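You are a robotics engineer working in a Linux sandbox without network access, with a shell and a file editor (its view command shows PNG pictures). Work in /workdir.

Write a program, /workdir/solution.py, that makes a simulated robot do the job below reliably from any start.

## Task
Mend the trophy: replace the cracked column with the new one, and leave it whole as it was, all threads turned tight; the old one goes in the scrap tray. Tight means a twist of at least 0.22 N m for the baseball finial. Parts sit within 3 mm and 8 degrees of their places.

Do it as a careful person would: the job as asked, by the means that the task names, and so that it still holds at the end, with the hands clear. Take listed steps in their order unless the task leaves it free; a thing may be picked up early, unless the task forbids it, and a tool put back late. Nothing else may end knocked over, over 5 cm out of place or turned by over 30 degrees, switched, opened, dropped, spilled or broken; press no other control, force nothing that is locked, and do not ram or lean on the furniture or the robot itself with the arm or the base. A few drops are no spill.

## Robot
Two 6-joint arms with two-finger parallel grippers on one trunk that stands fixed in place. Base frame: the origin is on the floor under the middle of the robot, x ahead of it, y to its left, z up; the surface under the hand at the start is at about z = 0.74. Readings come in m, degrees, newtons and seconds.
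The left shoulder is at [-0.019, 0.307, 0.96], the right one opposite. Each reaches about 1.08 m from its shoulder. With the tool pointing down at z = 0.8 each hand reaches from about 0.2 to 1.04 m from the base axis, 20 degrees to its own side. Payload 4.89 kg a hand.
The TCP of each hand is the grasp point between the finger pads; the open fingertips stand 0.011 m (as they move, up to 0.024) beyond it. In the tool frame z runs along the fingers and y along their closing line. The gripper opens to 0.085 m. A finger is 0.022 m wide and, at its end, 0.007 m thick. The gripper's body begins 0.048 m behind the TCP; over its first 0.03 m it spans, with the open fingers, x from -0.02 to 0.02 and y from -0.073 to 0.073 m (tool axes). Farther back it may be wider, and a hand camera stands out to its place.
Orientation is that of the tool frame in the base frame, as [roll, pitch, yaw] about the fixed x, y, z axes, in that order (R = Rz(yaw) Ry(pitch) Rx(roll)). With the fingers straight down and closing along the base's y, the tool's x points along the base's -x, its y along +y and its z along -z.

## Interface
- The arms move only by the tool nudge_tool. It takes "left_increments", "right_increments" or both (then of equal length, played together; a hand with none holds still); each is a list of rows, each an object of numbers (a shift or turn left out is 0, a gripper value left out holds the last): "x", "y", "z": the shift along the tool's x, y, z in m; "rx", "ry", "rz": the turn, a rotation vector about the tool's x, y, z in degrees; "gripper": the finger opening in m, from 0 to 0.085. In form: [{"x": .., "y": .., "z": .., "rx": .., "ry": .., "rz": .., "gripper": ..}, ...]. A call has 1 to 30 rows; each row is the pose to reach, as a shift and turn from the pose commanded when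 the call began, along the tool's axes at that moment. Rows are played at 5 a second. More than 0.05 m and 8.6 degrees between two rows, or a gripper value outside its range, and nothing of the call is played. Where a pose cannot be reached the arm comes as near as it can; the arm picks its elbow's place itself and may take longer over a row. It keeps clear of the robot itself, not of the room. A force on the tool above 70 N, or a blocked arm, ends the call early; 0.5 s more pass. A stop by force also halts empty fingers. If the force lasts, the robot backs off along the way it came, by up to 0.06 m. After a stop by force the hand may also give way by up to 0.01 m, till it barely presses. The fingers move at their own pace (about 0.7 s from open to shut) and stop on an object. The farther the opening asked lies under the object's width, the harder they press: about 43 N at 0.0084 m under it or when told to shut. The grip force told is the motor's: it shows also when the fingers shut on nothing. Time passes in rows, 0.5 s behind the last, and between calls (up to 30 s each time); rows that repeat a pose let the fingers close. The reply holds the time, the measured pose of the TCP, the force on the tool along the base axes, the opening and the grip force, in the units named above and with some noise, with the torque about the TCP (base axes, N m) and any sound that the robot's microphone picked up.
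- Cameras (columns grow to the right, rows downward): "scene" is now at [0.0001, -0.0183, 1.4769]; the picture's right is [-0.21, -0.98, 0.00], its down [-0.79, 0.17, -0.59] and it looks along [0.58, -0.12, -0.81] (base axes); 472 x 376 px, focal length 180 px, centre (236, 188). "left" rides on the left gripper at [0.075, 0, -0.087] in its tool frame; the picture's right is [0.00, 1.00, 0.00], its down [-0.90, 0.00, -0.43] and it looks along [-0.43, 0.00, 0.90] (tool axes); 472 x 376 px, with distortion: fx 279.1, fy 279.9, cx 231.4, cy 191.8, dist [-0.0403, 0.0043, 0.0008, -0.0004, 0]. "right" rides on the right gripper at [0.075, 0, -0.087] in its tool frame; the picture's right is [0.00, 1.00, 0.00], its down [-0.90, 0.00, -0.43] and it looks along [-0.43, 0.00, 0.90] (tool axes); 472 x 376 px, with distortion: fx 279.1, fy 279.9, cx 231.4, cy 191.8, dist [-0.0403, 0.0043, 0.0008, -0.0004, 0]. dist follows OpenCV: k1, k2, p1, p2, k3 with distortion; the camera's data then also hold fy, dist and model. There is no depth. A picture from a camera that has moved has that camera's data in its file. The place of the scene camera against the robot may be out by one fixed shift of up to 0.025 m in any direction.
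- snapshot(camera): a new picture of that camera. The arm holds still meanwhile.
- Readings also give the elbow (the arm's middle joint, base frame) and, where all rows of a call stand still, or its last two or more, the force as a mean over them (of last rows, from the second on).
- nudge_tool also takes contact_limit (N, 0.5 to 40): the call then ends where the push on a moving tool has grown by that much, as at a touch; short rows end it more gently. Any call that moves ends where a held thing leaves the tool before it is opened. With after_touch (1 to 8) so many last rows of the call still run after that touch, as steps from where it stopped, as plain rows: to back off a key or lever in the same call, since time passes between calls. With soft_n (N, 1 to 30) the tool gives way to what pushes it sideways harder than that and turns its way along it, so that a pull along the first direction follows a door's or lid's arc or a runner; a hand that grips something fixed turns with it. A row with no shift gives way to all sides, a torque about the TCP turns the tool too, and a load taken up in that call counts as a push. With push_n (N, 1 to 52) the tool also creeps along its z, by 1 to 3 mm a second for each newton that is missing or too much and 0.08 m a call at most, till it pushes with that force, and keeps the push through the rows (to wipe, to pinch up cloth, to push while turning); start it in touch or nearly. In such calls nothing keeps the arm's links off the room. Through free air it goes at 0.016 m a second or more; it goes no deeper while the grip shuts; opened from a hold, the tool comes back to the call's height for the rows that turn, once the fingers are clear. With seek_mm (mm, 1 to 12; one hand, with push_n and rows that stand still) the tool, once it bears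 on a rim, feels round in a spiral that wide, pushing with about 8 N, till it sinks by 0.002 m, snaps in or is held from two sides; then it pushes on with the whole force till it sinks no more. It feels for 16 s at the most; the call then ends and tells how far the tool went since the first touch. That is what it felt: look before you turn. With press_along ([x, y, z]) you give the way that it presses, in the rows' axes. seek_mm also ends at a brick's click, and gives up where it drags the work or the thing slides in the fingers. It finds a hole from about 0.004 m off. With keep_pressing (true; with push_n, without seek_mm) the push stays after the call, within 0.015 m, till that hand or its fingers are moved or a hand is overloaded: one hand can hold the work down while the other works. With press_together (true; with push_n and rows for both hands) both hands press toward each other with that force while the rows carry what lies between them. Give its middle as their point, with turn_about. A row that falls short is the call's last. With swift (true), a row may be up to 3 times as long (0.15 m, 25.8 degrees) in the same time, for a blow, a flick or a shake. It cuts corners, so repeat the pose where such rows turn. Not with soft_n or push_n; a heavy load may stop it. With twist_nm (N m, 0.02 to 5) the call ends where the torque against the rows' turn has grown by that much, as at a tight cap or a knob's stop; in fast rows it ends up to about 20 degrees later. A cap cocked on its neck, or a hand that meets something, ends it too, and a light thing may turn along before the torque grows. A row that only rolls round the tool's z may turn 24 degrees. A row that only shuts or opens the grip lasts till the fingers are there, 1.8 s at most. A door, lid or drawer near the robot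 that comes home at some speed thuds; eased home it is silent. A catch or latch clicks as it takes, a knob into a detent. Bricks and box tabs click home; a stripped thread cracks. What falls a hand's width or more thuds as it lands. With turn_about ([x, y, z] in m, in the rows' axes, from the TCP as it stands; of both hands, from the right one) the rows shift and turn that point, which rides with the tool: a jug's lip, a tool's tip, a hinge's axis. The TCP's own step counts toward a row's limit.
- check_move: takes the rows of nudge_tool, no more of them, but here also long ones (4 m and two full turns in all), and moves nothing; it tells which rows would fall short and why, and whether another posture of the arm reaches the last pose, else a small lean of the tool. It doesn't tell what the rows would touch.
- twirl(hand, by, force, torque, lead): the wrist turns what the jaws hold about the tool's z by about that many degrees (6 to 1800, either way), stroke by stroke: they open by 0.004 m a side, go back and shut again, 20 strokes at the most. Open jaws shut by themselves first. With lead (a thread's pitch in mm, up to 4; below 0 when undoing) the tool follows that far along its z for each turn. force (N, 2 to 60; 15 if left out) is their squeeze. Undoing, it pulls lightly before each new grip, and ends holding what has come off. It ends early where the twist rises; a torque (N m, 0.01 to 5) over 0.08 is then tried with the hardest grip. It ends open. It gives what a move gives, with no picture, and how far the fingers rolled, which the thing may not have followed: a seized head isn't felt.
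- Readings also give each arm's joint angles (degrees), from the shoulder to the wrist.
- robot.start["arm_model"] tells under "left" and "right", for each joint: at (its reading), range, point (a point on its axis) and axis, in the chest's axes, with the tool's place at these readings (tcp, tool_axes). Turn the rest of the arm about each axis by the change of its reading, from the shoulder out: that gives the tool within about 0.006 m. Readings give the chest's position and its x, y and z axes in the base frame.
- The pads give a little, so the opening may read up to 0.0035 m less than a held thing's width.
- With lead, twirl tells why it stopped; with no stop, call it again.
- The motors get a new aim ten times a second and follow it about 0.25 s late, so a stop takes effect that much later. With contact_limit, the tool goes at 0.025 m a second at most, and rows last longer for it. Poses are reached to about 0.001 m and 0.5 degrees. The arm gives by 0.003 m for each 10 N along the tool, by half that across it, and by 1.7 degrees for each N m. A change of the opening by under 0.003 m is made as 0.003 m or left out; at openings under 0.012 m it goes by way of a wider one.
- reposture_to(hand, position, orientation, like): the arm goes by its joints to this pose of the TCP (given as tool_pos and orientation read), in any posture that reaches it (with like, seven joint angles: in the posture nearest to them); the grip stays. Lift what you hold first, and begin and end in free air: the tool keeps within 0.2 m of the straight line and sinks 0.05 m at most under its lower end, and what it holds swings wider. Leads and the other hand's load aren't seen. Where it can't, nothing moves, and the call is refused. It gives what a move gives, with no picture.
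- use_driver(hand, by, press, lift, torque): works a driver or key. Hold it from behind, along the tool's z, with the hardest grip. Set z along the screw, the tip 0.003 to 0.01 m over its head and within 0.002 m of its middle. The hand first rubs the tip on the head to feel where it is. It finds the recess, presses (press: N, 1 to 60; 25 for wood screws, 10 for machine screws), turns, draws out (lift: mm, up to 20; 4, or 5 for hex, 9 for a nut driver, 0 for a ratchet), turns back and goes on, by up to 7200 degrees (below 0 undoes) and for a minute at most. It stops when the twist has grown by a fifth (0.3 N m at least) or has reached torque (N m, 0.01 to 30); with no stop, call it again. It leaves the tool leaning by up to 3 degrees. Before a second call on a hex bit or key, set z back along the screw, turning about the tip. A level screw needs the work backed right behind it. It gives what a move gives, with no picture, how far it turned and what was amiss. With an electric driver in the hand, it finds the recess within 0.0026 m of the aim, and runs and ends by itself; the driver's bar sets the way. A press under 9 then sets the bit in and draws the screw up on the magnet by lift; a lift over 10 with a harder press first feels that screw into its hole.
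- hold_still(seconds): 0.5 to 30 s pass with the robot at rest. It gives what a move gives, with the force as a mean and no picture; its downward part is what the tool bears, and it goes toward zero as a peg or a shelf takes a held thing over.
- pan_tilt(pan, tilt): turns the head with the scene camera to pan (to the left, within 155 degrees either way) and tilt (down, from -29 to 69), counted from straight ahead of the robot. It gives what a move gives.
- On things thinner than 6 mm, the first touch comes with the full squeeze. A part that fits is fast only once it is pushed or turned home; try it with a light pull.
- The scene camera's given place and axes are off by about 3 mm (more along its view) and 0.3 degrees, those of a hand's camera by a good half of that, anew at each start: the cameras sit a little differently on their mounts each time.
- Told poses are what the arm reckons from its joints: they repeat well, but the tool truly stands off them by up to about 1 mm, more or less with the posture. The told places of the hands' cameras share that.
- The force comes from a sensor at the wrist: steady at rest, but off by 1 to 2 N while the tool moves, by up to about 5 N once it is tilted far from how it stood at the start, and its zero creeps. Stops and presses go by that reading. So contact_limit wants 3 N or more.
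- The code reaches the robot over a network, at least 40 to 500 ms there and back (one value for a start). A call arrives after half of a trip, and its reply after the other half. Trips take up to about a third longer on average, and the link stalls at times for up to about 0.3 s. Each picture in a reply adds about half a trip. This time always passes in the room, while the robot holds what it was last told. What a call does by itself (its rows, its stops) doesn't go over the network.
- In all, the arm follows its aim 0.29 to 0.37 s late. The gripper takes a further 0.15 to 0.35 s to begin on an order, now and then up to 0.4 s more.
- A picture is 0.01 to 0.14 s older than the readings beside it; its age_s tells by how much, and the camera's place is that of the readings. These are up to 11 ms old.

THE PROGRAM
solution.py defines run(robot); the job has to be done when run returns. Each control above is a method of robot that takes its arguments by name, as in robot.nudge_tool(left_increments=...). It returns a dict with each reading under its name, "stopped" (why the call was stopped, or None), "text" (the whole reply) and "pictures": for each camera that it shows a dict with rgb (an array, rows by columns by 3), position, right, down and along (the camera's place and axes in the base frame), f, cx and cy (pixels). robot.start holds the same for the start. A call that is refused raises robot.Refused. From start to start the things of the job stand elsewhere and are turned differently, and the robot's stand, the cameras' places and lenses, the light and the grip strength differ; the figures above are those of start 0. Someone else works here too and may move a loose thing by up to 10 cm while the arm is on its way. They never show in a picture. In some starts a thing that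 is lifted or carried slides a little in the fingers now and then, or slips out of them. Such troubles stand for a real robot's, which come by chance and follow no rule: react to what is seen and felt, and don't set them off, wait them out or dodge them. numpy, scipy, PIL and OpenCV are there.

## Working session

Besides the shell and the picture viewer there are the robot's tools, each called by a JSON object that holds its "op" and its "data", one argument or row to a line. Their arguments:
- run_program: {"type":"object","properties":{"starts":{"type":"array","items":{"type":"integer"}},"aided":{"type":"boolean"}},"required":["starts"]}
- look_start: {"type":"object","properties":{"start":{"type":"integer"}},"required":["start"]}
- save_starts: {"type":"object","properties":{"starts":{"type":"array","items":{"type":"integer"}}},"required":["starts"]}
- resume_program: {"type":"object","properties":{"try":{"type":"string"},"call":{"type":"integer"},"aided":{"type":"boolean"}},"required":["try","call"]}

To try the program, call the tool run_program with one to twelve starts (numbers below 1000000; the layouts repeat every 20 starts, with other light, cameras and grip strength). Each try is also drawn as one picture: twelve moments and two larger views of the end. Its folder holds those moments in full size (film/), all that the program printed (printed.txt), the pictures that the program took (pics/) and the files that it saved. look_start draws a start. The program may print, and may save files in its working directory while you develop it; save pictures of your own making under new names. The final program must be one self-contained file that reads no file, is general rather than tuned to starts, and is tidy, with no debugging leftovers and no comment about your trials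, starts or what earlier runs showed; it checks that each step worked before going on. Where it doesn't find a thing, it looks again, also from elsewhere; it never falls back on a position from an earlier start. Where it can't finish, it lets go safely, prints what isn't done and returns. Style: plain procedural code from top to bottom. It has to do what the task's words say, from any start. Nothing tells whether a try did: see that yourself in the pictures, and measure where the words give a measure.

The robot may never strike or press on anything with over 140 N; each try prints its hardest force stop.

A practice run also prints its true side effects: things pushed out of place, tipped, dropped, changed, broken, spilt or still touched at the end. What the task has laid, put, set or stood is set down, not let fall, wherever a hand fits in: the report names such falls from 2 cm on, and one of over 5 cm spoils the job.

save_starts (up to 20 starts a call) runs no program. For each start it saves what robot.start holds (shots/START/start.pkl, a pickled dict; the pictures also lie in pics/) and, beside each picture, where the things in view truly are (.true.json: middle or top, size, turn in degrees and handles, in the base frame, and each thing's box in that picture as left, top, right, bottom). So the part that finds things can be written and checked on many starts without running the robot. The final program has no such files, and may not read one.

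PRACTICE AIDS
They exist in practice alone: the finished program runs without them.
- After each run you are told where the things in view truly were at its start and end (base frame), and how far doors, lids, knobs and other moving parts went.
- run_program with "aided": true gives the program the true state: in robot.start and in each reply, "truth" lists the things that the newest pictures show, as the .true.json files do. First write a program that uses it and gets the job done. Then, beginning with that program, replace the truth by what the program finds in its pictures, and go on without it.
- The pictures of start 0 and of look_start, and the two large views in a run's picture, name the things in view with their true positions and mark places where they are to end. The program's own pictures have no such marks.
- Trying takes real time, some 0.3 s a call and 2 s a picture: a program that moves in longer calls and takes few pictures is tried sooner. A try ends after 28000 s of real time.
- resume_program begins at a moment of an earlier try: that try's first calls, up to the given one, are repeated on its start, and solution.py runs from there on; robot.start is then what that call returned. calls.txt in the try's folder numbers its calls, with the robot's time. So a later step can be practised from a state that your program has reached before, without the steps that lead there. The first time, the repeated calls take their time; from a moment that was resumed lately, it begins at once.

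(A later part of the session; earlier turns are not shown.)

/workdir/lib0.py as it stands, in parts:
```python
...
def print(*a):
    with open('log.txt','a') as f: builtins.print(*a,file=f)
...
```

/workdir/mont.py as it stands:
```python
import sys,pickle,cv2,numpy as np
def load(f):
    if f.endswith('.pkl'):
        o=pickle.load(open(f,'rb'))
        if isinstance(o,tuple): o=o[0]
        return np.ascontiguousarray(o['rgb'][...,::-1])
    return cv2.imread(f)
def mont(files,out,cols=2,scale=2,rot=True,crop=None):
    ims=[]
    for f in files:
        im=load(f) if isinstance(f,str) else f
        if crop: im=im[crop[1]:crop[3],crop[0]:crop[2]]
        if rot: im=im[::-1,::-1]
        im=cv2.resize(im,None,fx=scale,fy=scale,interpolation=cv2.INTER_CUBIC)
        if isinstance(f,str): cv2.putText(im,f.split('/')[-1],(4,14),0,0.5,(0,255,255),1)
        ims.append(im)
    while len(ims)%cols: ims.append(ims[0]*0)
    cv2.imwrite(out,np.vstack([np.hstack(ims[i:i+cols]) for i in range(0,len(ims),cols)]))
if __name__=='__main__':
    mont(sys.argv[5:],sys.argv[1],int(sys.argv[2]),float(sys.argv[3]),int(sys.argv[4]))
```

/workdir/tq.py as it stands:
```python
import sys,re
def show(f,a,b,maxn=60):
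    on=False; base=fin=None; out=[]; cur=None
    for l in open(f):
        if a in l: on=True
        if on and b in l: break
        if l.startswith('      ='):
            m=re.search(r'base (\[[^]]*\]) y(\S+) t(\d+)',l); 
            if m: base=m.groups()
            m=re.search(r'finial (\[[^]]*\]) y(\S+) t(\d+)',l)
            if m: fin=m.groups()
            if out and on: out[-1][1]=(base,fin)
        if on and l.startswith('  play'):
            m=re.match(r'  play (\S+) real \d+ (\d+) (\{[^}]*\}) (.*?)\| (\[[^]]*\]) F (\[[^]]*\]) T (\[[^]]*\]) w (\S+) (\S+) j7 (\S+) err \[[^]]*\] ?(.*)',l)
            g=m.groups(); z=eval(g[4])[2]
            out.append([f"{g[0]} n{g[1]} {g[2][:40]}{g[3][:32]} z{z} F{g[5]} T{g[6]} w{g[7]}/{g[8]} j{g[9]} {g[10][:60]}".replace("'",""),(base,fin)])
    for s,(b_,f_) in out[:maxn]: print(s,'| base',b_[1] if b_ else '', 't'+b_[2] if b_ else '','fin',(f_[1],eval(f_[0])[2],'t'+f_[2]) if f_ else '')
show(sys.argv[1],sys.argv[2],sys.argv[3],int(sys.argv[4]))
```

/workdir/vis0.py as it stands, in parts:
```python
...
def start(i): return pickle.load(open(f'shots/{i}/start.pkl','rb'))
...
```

```bash
cd /workdir; for s in 0 6 3 4; do echo "== $s"; python3 tq.py runs/008_start$s/log.txt "LOOK 001" "LOOK 009" 400 | awk '/torque grew/ && !f {f=NR} f && NR<f+12' | cut -c1-230 | sed -e 's/STOP.*| base/STOP | base/'; grep -o "urn \[[^]]*\] y[-0-9.]*" runs/008_start$s/log.txt | awk '{print $NF}' | uniq | tr '\n' ' '; echo; grep -o "base \[[^]]*\] y[-0-9.]*" runs/008_start$s/log.txt | awk '{print $NF}' | uniq | tr '\n' ' '; echo; done; grep -n "urn" runs/008_start10/log.txt | grep -o "urn \[[^]]*\] y[-0-9.]*" | awk '{print $NF}' | uniq | tr '\n' ' '
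```

```text
== 0
y-67.0 y-68.0 y-69.0 y-70.0 y-74.0 y-78.0 y-81.0 y-82.0 y-86.0 y-92.0 y-97.0 y-103.0 y-109.0 y-114.0 y-119.0 y-122.0 y-126.0 y-132.0 y-139.0 y-147.0 y-154.0 y-162.0 y-170.0 
y-67.0 y-69.0 y-70.0 y-73.0 y-78.0 y-81.0 y-85.0 y-91.0 y-97.0 y-102.0 y-108.0 y-114.0 y-118.0 y-119.0 y-121.0 y-122.0 y-125.0 y-126.0 y-131.0 y-132.0 y-139.0 y-146.0 y-154.0 y-162.0 y-170.0 
== 6
y-135.0 y-136.0 y-137.0 y-138.0 y-139.0 y-142.0 y-143.0 y-144.0 y-146.0 y-148.0 y-151.0 y-158.0 y-164.0 
y-135.0 y-136.0 y-137.0 y-138.0 y-139.0 y-142.0 y-143.0 y-144.0 y-146.0 y-148.0 y-151.0 y-157.0 y-158.0 y-163.0 
== 3
225.2 n28 {rz: 330.0}{twist_nm: 0.15, push_n: 15} z0.9825 F[0.8, 0.3, 1.1] T[-0.33, 0.03, -0.12] w0.0344/39.4 j22.9 STOP | base -98.0 t0 fin ('48.0', 0.971, 't0')
226.6 n2 {}  z0.9825 F[1.96, -0.08, 0.74] T[0.2, 0.09, -0.07] w0.0344/39.5 j22.7  | base -98.0 t0 fin ('48.0', 0.971, 't0')
227.9 n2 {}  z0.9825 F[2.09, 0.21, 0.28] T[0.26, 0.17, -0.11] w0.0344/40.4 j22.8  | base -98.0 t0 fin ('48.0', 0.971, 't0')
229.0 n1 {rz: 8.0}{push_n: 15}  z0.9822 F[-0.9, -0.9, 11.6] T[-0.18, 0.08, 0.28] w0.034/39.1 j30.2  | base -98.0 t0 fin ('42.0', 0.971, 't0')
230.4 n2 {}  z0.9822 F[-0.75, -0.67, 11.49] T[-0.1, 0.14, 0.14] w0.034/39.4 j30.4  | base -98.0 t0 fin ('42.0', 0.971, 't0')
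231.5 n1 {rz: 8.0}{push_n: 15}  z0.9819 F[-2.4, -1.2, 14.0] T[-0.24, -0.09, 0.38] w0.034/39.3 j37.9  | base -98.0 t0 fin ('37.0', 0.971, 't0')
232.9 n2 {}  z0.9819 F[-2.26, -0.6, 13.87] T[-0.26, -0.08, 0.31] w0.034/38.7 j38.1  | base -98.0 t0 fin ('37.0', 0.971, 't0')
234.0 n1 {rz: 8.0}{push_n: 15}  z0.9815 F[-0.7, -1.1, 12.2] T[-0.23, 0.08, 0.51] w0.034/39.5 j45.9  | base -98.0 t0 fin ('32.0', 0.971, 't0')
235.4 n2 {}  z0.9814 F[-1.29, -1.1, 12.41] T[-0.26, 0.05, 0.4] w0.034/38.5 j46.1  | base -98.0 t0 fin ('31.0', 0.971, 't0')
236.5 n1 {rz: 8.0}{push_n: 15}  z0.9807 F[-1.6, -1.5, 13.7] T[-0.27, 0.12, 0.45] w0.0344/39.8 j53.6  | base -98.0 t0 fin ('29.0', 0.971, 't0')
237.8 n2 {}  z0.9807 F[-1.31, -1.19, 13.31] T[-0.25, 0.12, 0.36] w0.0344/38.9 j53.8  | base -98.0 t0 fin ('29.0', 0.971, 't0')
239.0 n1 {rz: 8.0}{push_n: 15}  z0.9794 F[-1.1, 0.4, 11.9] T[-0.3, 0.2, 0.32] w0.034/38.9 j61.9  | base -98.0 t0 fin ('29.0', 0.971, 't0')
y-98.0 y-97.0 y-98.0 
y-98.0 
== 4
206.9 n28 {rz: 330.0}{twist_nm: 0.15, push_n: 15} z0.9826 F[0.3, -0.1, 1.5] T[-0.04, -0.06, -0.2] w0.034/36.9 j39.0 STOP | base -21.0 t0 fin ('104.0', 0.971, 't0')
208.0 n2 {}  z0.9826 F[0.92, -0.32, 0.67] T[-0.19, 0.03, 0.06] w0.034/35.8 j38.8  | base -21.0 t0 fin ('105.0', 0.971, 't0')
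209.1 n2 {}  z0.9826 F[0.73, -0.48, 0.56] T[-0.04, 0.07, 0.13] w0.034/36.1 j38.8  | base -21.0 t0 fin ('105.0', 0.971, 't0')
210.0 n1 {rz: 8.0}{push_n: 15}  z0.9826 F[-2.4, -1.1, 13.1] T[0.03, 0.09, 0.35] w0.034/36.3 j45.8  | base -21.0 t0 fin ('98.0', 0.971, 't0')
211.1 n2 {}  z0.9826 F[-2.41, -0.87, 12.87] T[0.03, 0.08, 0.27] w0.034/36.1 j46.0  | base -21.0 t0 fin ('98.0', 0.971, 't0')
212.0 n1 {rz: 8.0}{push_n: 15}  z0.9822 F[-2.9, -0.7, 14.9] T[-0.02, 0.03, 0.48] w0.0337/35.4 j53.7  | base -21.0 t0 fin ('93.0', 0.971, 't0')
213.1 n2 {}  z0.9822 F[-2.7, -0.72, 14.59] T[0.01, 0.05, 0.36] w0.0337/35.5 j53.9  | base -21.0 t0 fin ('93.0', 0.971, 't0')
214.1 n1 {rz: 8.0}{push_n: 15}  z0.9815 F[-2.5, -1.6, 12.8] T[0.09, 0.06, 0.5] w0.034/35.7 j61.5  | base -21.0 t0 fin ('88.0', 0.971, 't0')
215.2 n2 {}  z0.9815 F[-2.4, -1.0, 13.04] T[0.07, 0.03, 0.38] w0.034/35.5 j61.8  | base -21.0 t0 fin ('88.0', 0.971, 't0')
216.2 n1 {rz: 8.0}{push_n: 15}  z0.9808 F[-2.9, -0.8, 13.2] T[-0.08, 0.05, 0.48] w0.034/35.6 j69.5  | base -21.0 t0 fin ('87.0', 0.971, 't0')
217.3 n2 {}  z0.9808 F[-2.73, -0.4, 13.46] T[-0.04, 0.09, 0.39] w0.034/35.8 j69.8  | base -21.0 t0 fin ('87.0', 0.971, 't0')
218.2 n1 {rz: 8.0}{push_n: 15}  z0.9798 F[-1.5, -0.5, 10.4] T[-0.02, 0.09, 0.58] w0.0337/36.1 j77.2  | base -21.0 t0 fin ('87.0', 0.971, 't0')
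y-23.0 y-22.0 y-19.0 y-21.0 
y-23.0 y-22.0 y-20.0 y-19.0 y-20.0 y-19.0 y-21.0 
y-113.0 y-112.0 y-115.0 y-116.0 y-118.0 y-116.0 y-119.0 y-124.0 y-131.0 y-133.0 
```

```bash
cd /workdir; python3 - <<'E'
import mont,glob
d='runs/007_start0/'
fs=[glob.glob(d+p+'*')[0] for p in ('019','024','029','034','040','039')]
mont.mont(fs,'my/a.png',3,3,True,crop=(130,130,340,376))
E
```

```text
(no output)
```

View /workdir/my/a.png

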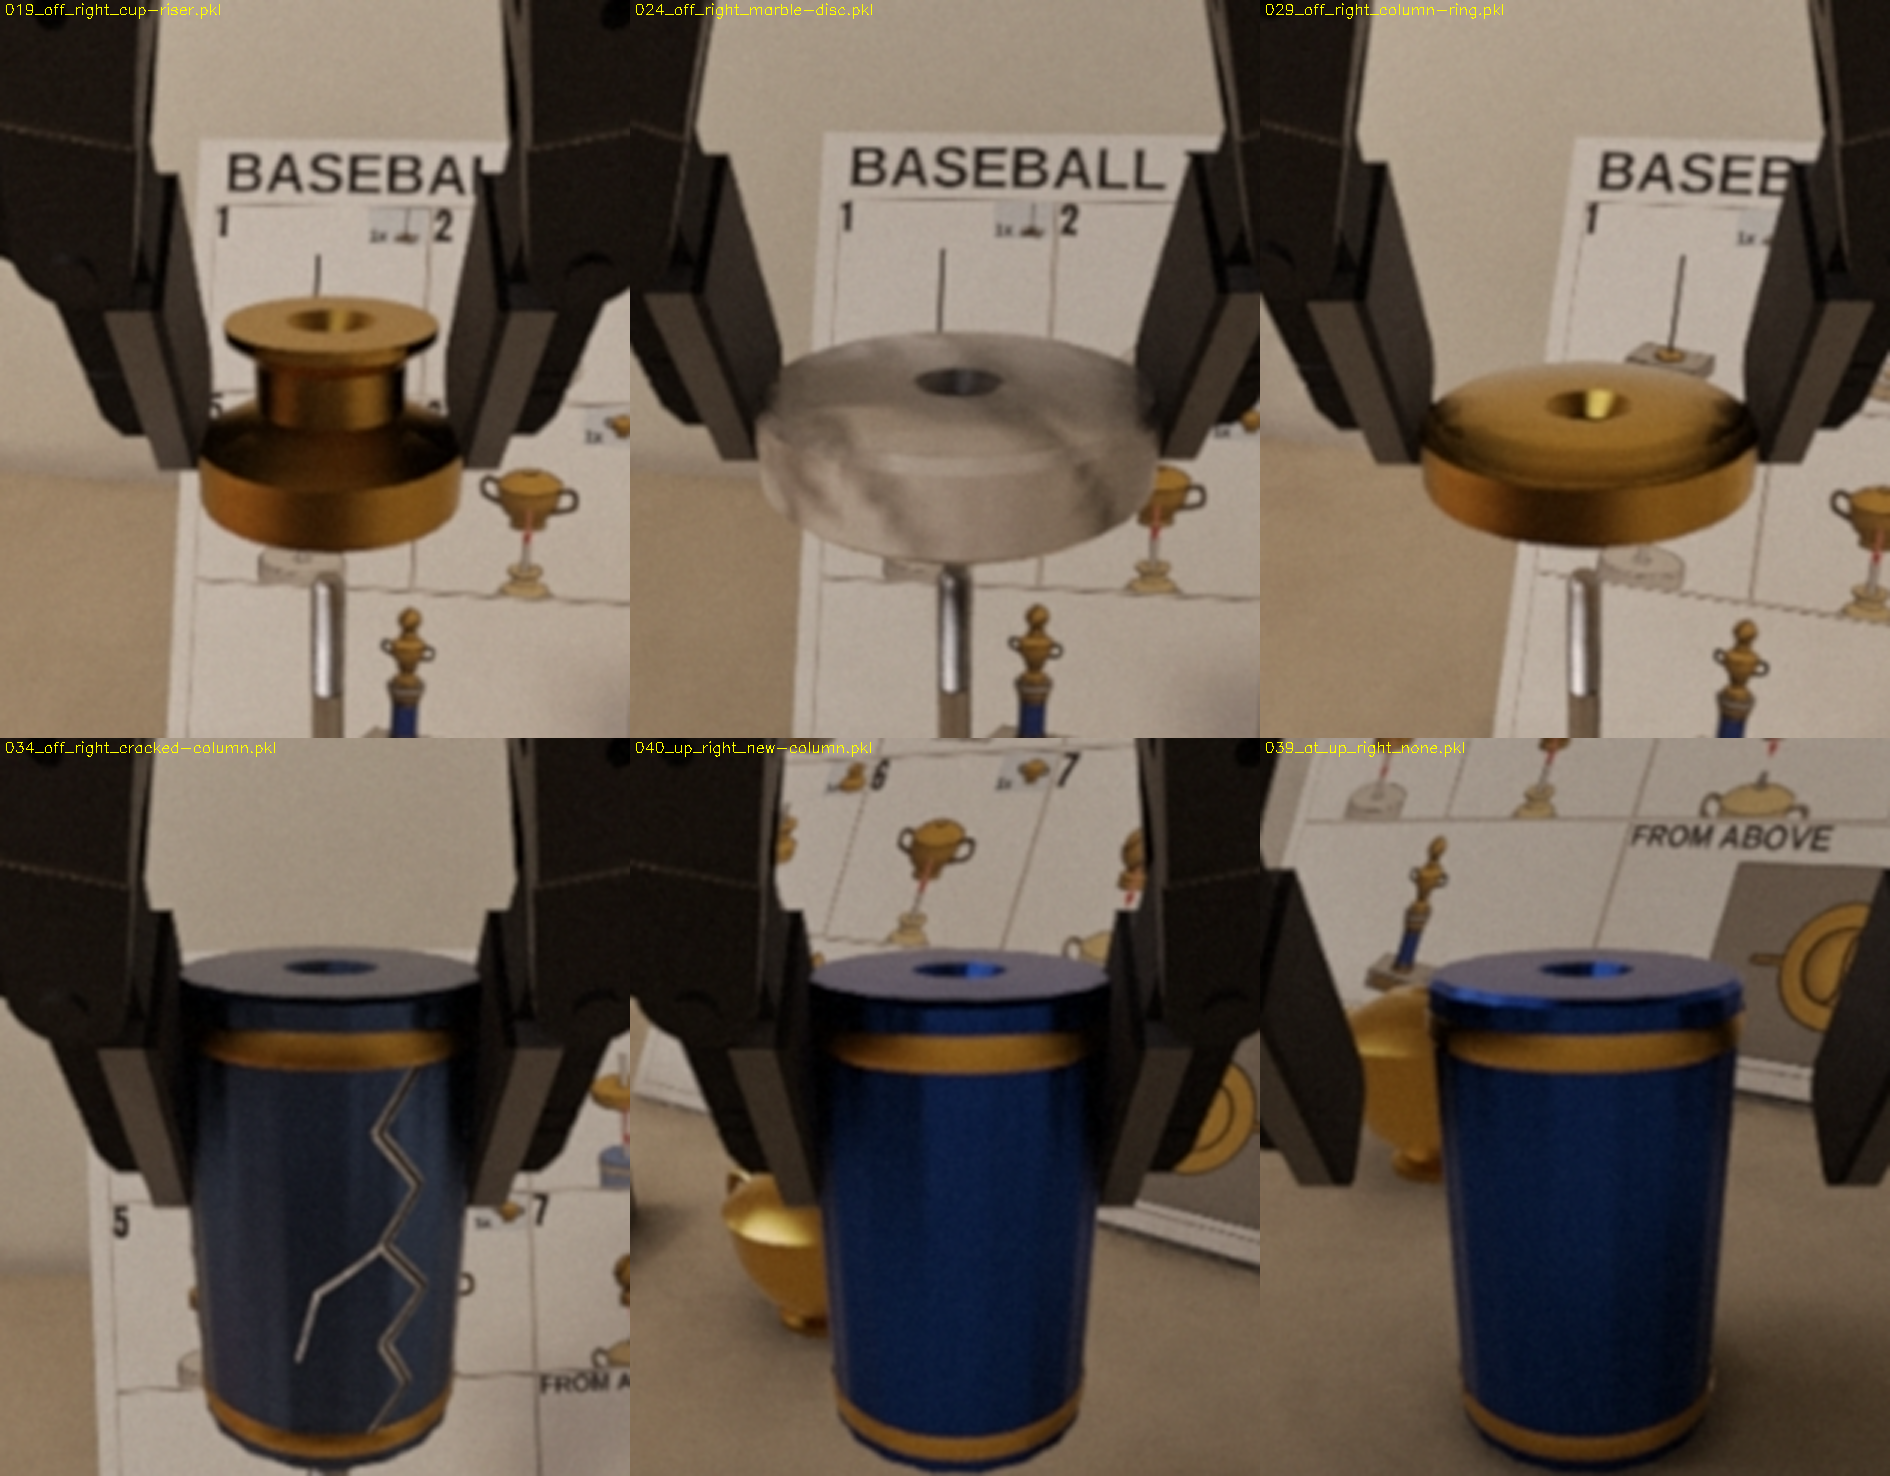

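```bash
cd /workdir; cat > data.py <<'E'
import pickle,glob,numpy as np,os,re
def load(f):
    pic,truth,st=pickle.load(open(f,'rb'))
    return pic,{t['name']:t for t in truth or []},st
def files(pat): 
    return sorted(glob.glob(pat),key=lambda f:(int(re.search(r'runs/(\d+)',f).group(1)),int(re.search(r'start(\d+)',f).group(1)),f))
E
python3 - <<'E'
import data,numpy as np,cv2,mont
out=[]
for name in ('trophy urn','baseball finial','trophy base'):
    c=[]
    for f in data.files('runs/007_start*/*_right_*.pkl'):
        pic,T,st=data.load(f)
        if name not in T or T[name]['tilt']>3: continue
        if name=='trophy base' and st['stack']: continue
        p=np.array(T[name]['centre']); 
        if name=='trophy base': p[2]=0.775
        d=p-pic['position']; D=np.linalg.norm(d)
        u=pic['cx']+pic['f']*(d@pic['right'])/(d@pic['along']); v=pic['cy']+pic['f']*(d@pic['down'])/(d@pic['along'])
        if not(50<u<420 and 45<v<250): continue
        el=np.degrees(np.arcsin(-d[2]/D))
        c.append((D*(1+el/25),f,u,v,D,el))
    c.sort()
    for _,f,u,v,D,el in c[:4]:
        print(name,f,round(D,3),round(el))
        s=int(0.05/D*279)
        im=cv2.getRectSubPix(mont.load(f),(2*s,2*s),(u,v))[::-1,::-1]
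        out.append(cv2.resize(im,(460,460),interpolation=cv2.INTER_CUBIC))
mont.mont(out,'my/a.png',4,1,False)
E
```

```text
trophy urn runs/007_start1/015_before_down_right_trophy-urn.pkl 0.128 54
trophy urn runs/007_start0/014_off_right_trophy-urn.pkl 0.128 54
trophy urn runs/007_start8/015_before_down_right_trophy-urn.pkl 0.128 55
trophy urn runs/007_start10/014_off_right_trophy-urn.pkl 0.129 54
baseball finial runs/007_start8/010_before_down_right_baseball-finial.pkl 0.122 53
baseball finial runs/007_start9/009_off_right_baseball-finial.pkl 0.122 53
baseball finial runs/007_start3/008_ball_in_right_none.pkl 0.123 53
baseball finial runs/007_start6/009_off_right_baseball-finial.pkl 0.123 53
trophy base runs/007_start11/044_seated_right_new-column.pkl 0.149 37
trophy base runs/007_start3/044_seated_right_new-column.pkl 0.15 37
trophy base runs/007_start6/044_seated_right_new-column.pkl 0.149 38
trophy base runs/007_start0/044_seated_right_new-column.pkl 0.149 38
```

View /workdir/my/a.png

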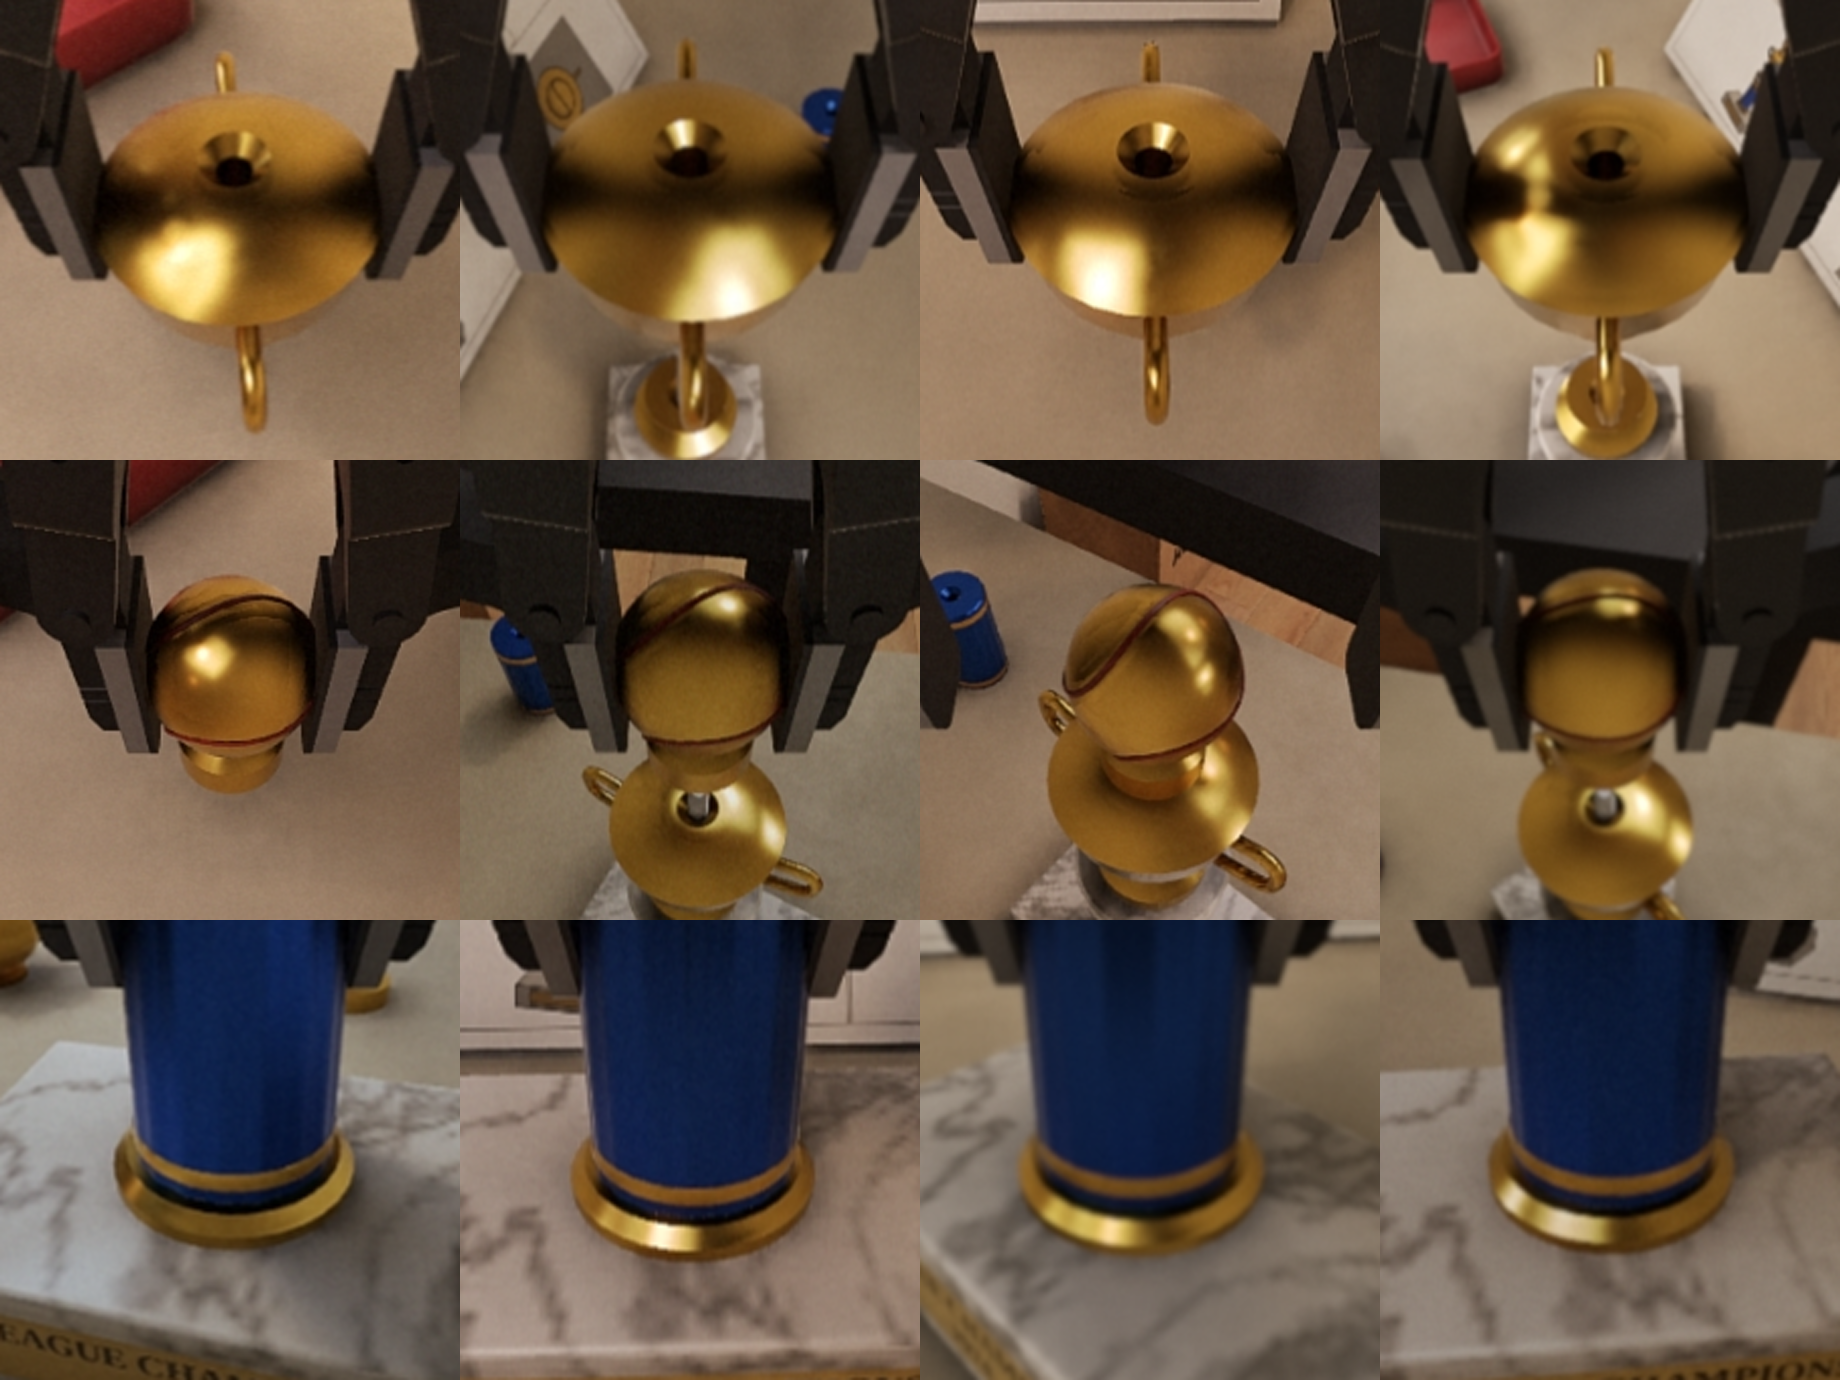

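```bash
cd /workdir; python3 - <<'E'
import data,numpy as np,cv2,mont
out=[]
for name in ('trophy urn','baseball finial','cup riser'):
    c=[]
    for f in data.files('runs/007_start*/*_right_*.pkl'):
        pic,T,st=data.load(f)
        if name not in T or T[name]['tilt']>3 or st['held']==name: continue
        p=np.array(T[name]['centre']); 
        d=p-pic['position']; D=np.linalg.norm(d)
        u=pic['cx']+pic['f']*(d@pic['right'])/(d@pic['along']); v=pic['cy']+pic['f']*(d@pic['down'])/(d@pic['along'])
        if not(40<u<430 and 30<v<300): continue
        r=pic['rgb'][int(v)-8:int(v)+8,int(u)-8:int(u)+8].astype(float).reshape(-1,3)
        if np.mean(r[:,0]>1.8*r[:,2]+5)<0.9: continue
        el=np.degrees(np.arcsin(-d[2]/D))
        if el<24: c.append((D,f,u,v,D,el))
    c.sort()
    for _,f,u,v,D,el in c[:4]:
        print(name,f,round(D,3),round(el))
        s=int((0.06 if 'urn' in name else 0.04)/D*279)
        im=cv2.getRectSubPix(mont.load(f),(2*s,2*s),(u,v))[::-1,::-1]
        out.append(cv2.resize(im,(460,460),interpolation=cv2.INTER_CUBIC))
mont.mont(out,'my/a.png',4,1,False)
E
```

```text
trophy urn runs/007_start4/065_before_up_right_none.pkl 0.278 24
trophy urn runs/007_start4/021_down_right_none.pkl 0.279 24
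trophy urn runs/007_start11/044_seated_right_new-column.pkl 0.334 18
trophy urn runs/007_start0/030_before_down_right_column-ring.pkl 0.402 9
baseball finial runs/007_start0/020_before_down_right_cup-riser.pkl 0.287 13
baseball finial runs/007_start0/021_down_right_none.pkl 0.3 22
baseball finial runs/007_start4/033_near_off_right_none.pkl 0.384 20
baseball finial runs/007_start3/047_before_up_right_none.pkl 0.46 14
cup riser runs/007_start8/066_at_up_right_none.pkl 0.126 20
cup riser runs/007_start4/066_at_up_right_none.pkl 0.127 19
cup riser runs/007_start6/030_before_down_right_column-ring.pkl 0.21 21
cup riser runs/007_start0/044_seated_right_new-column.pkl 0.302 22
```

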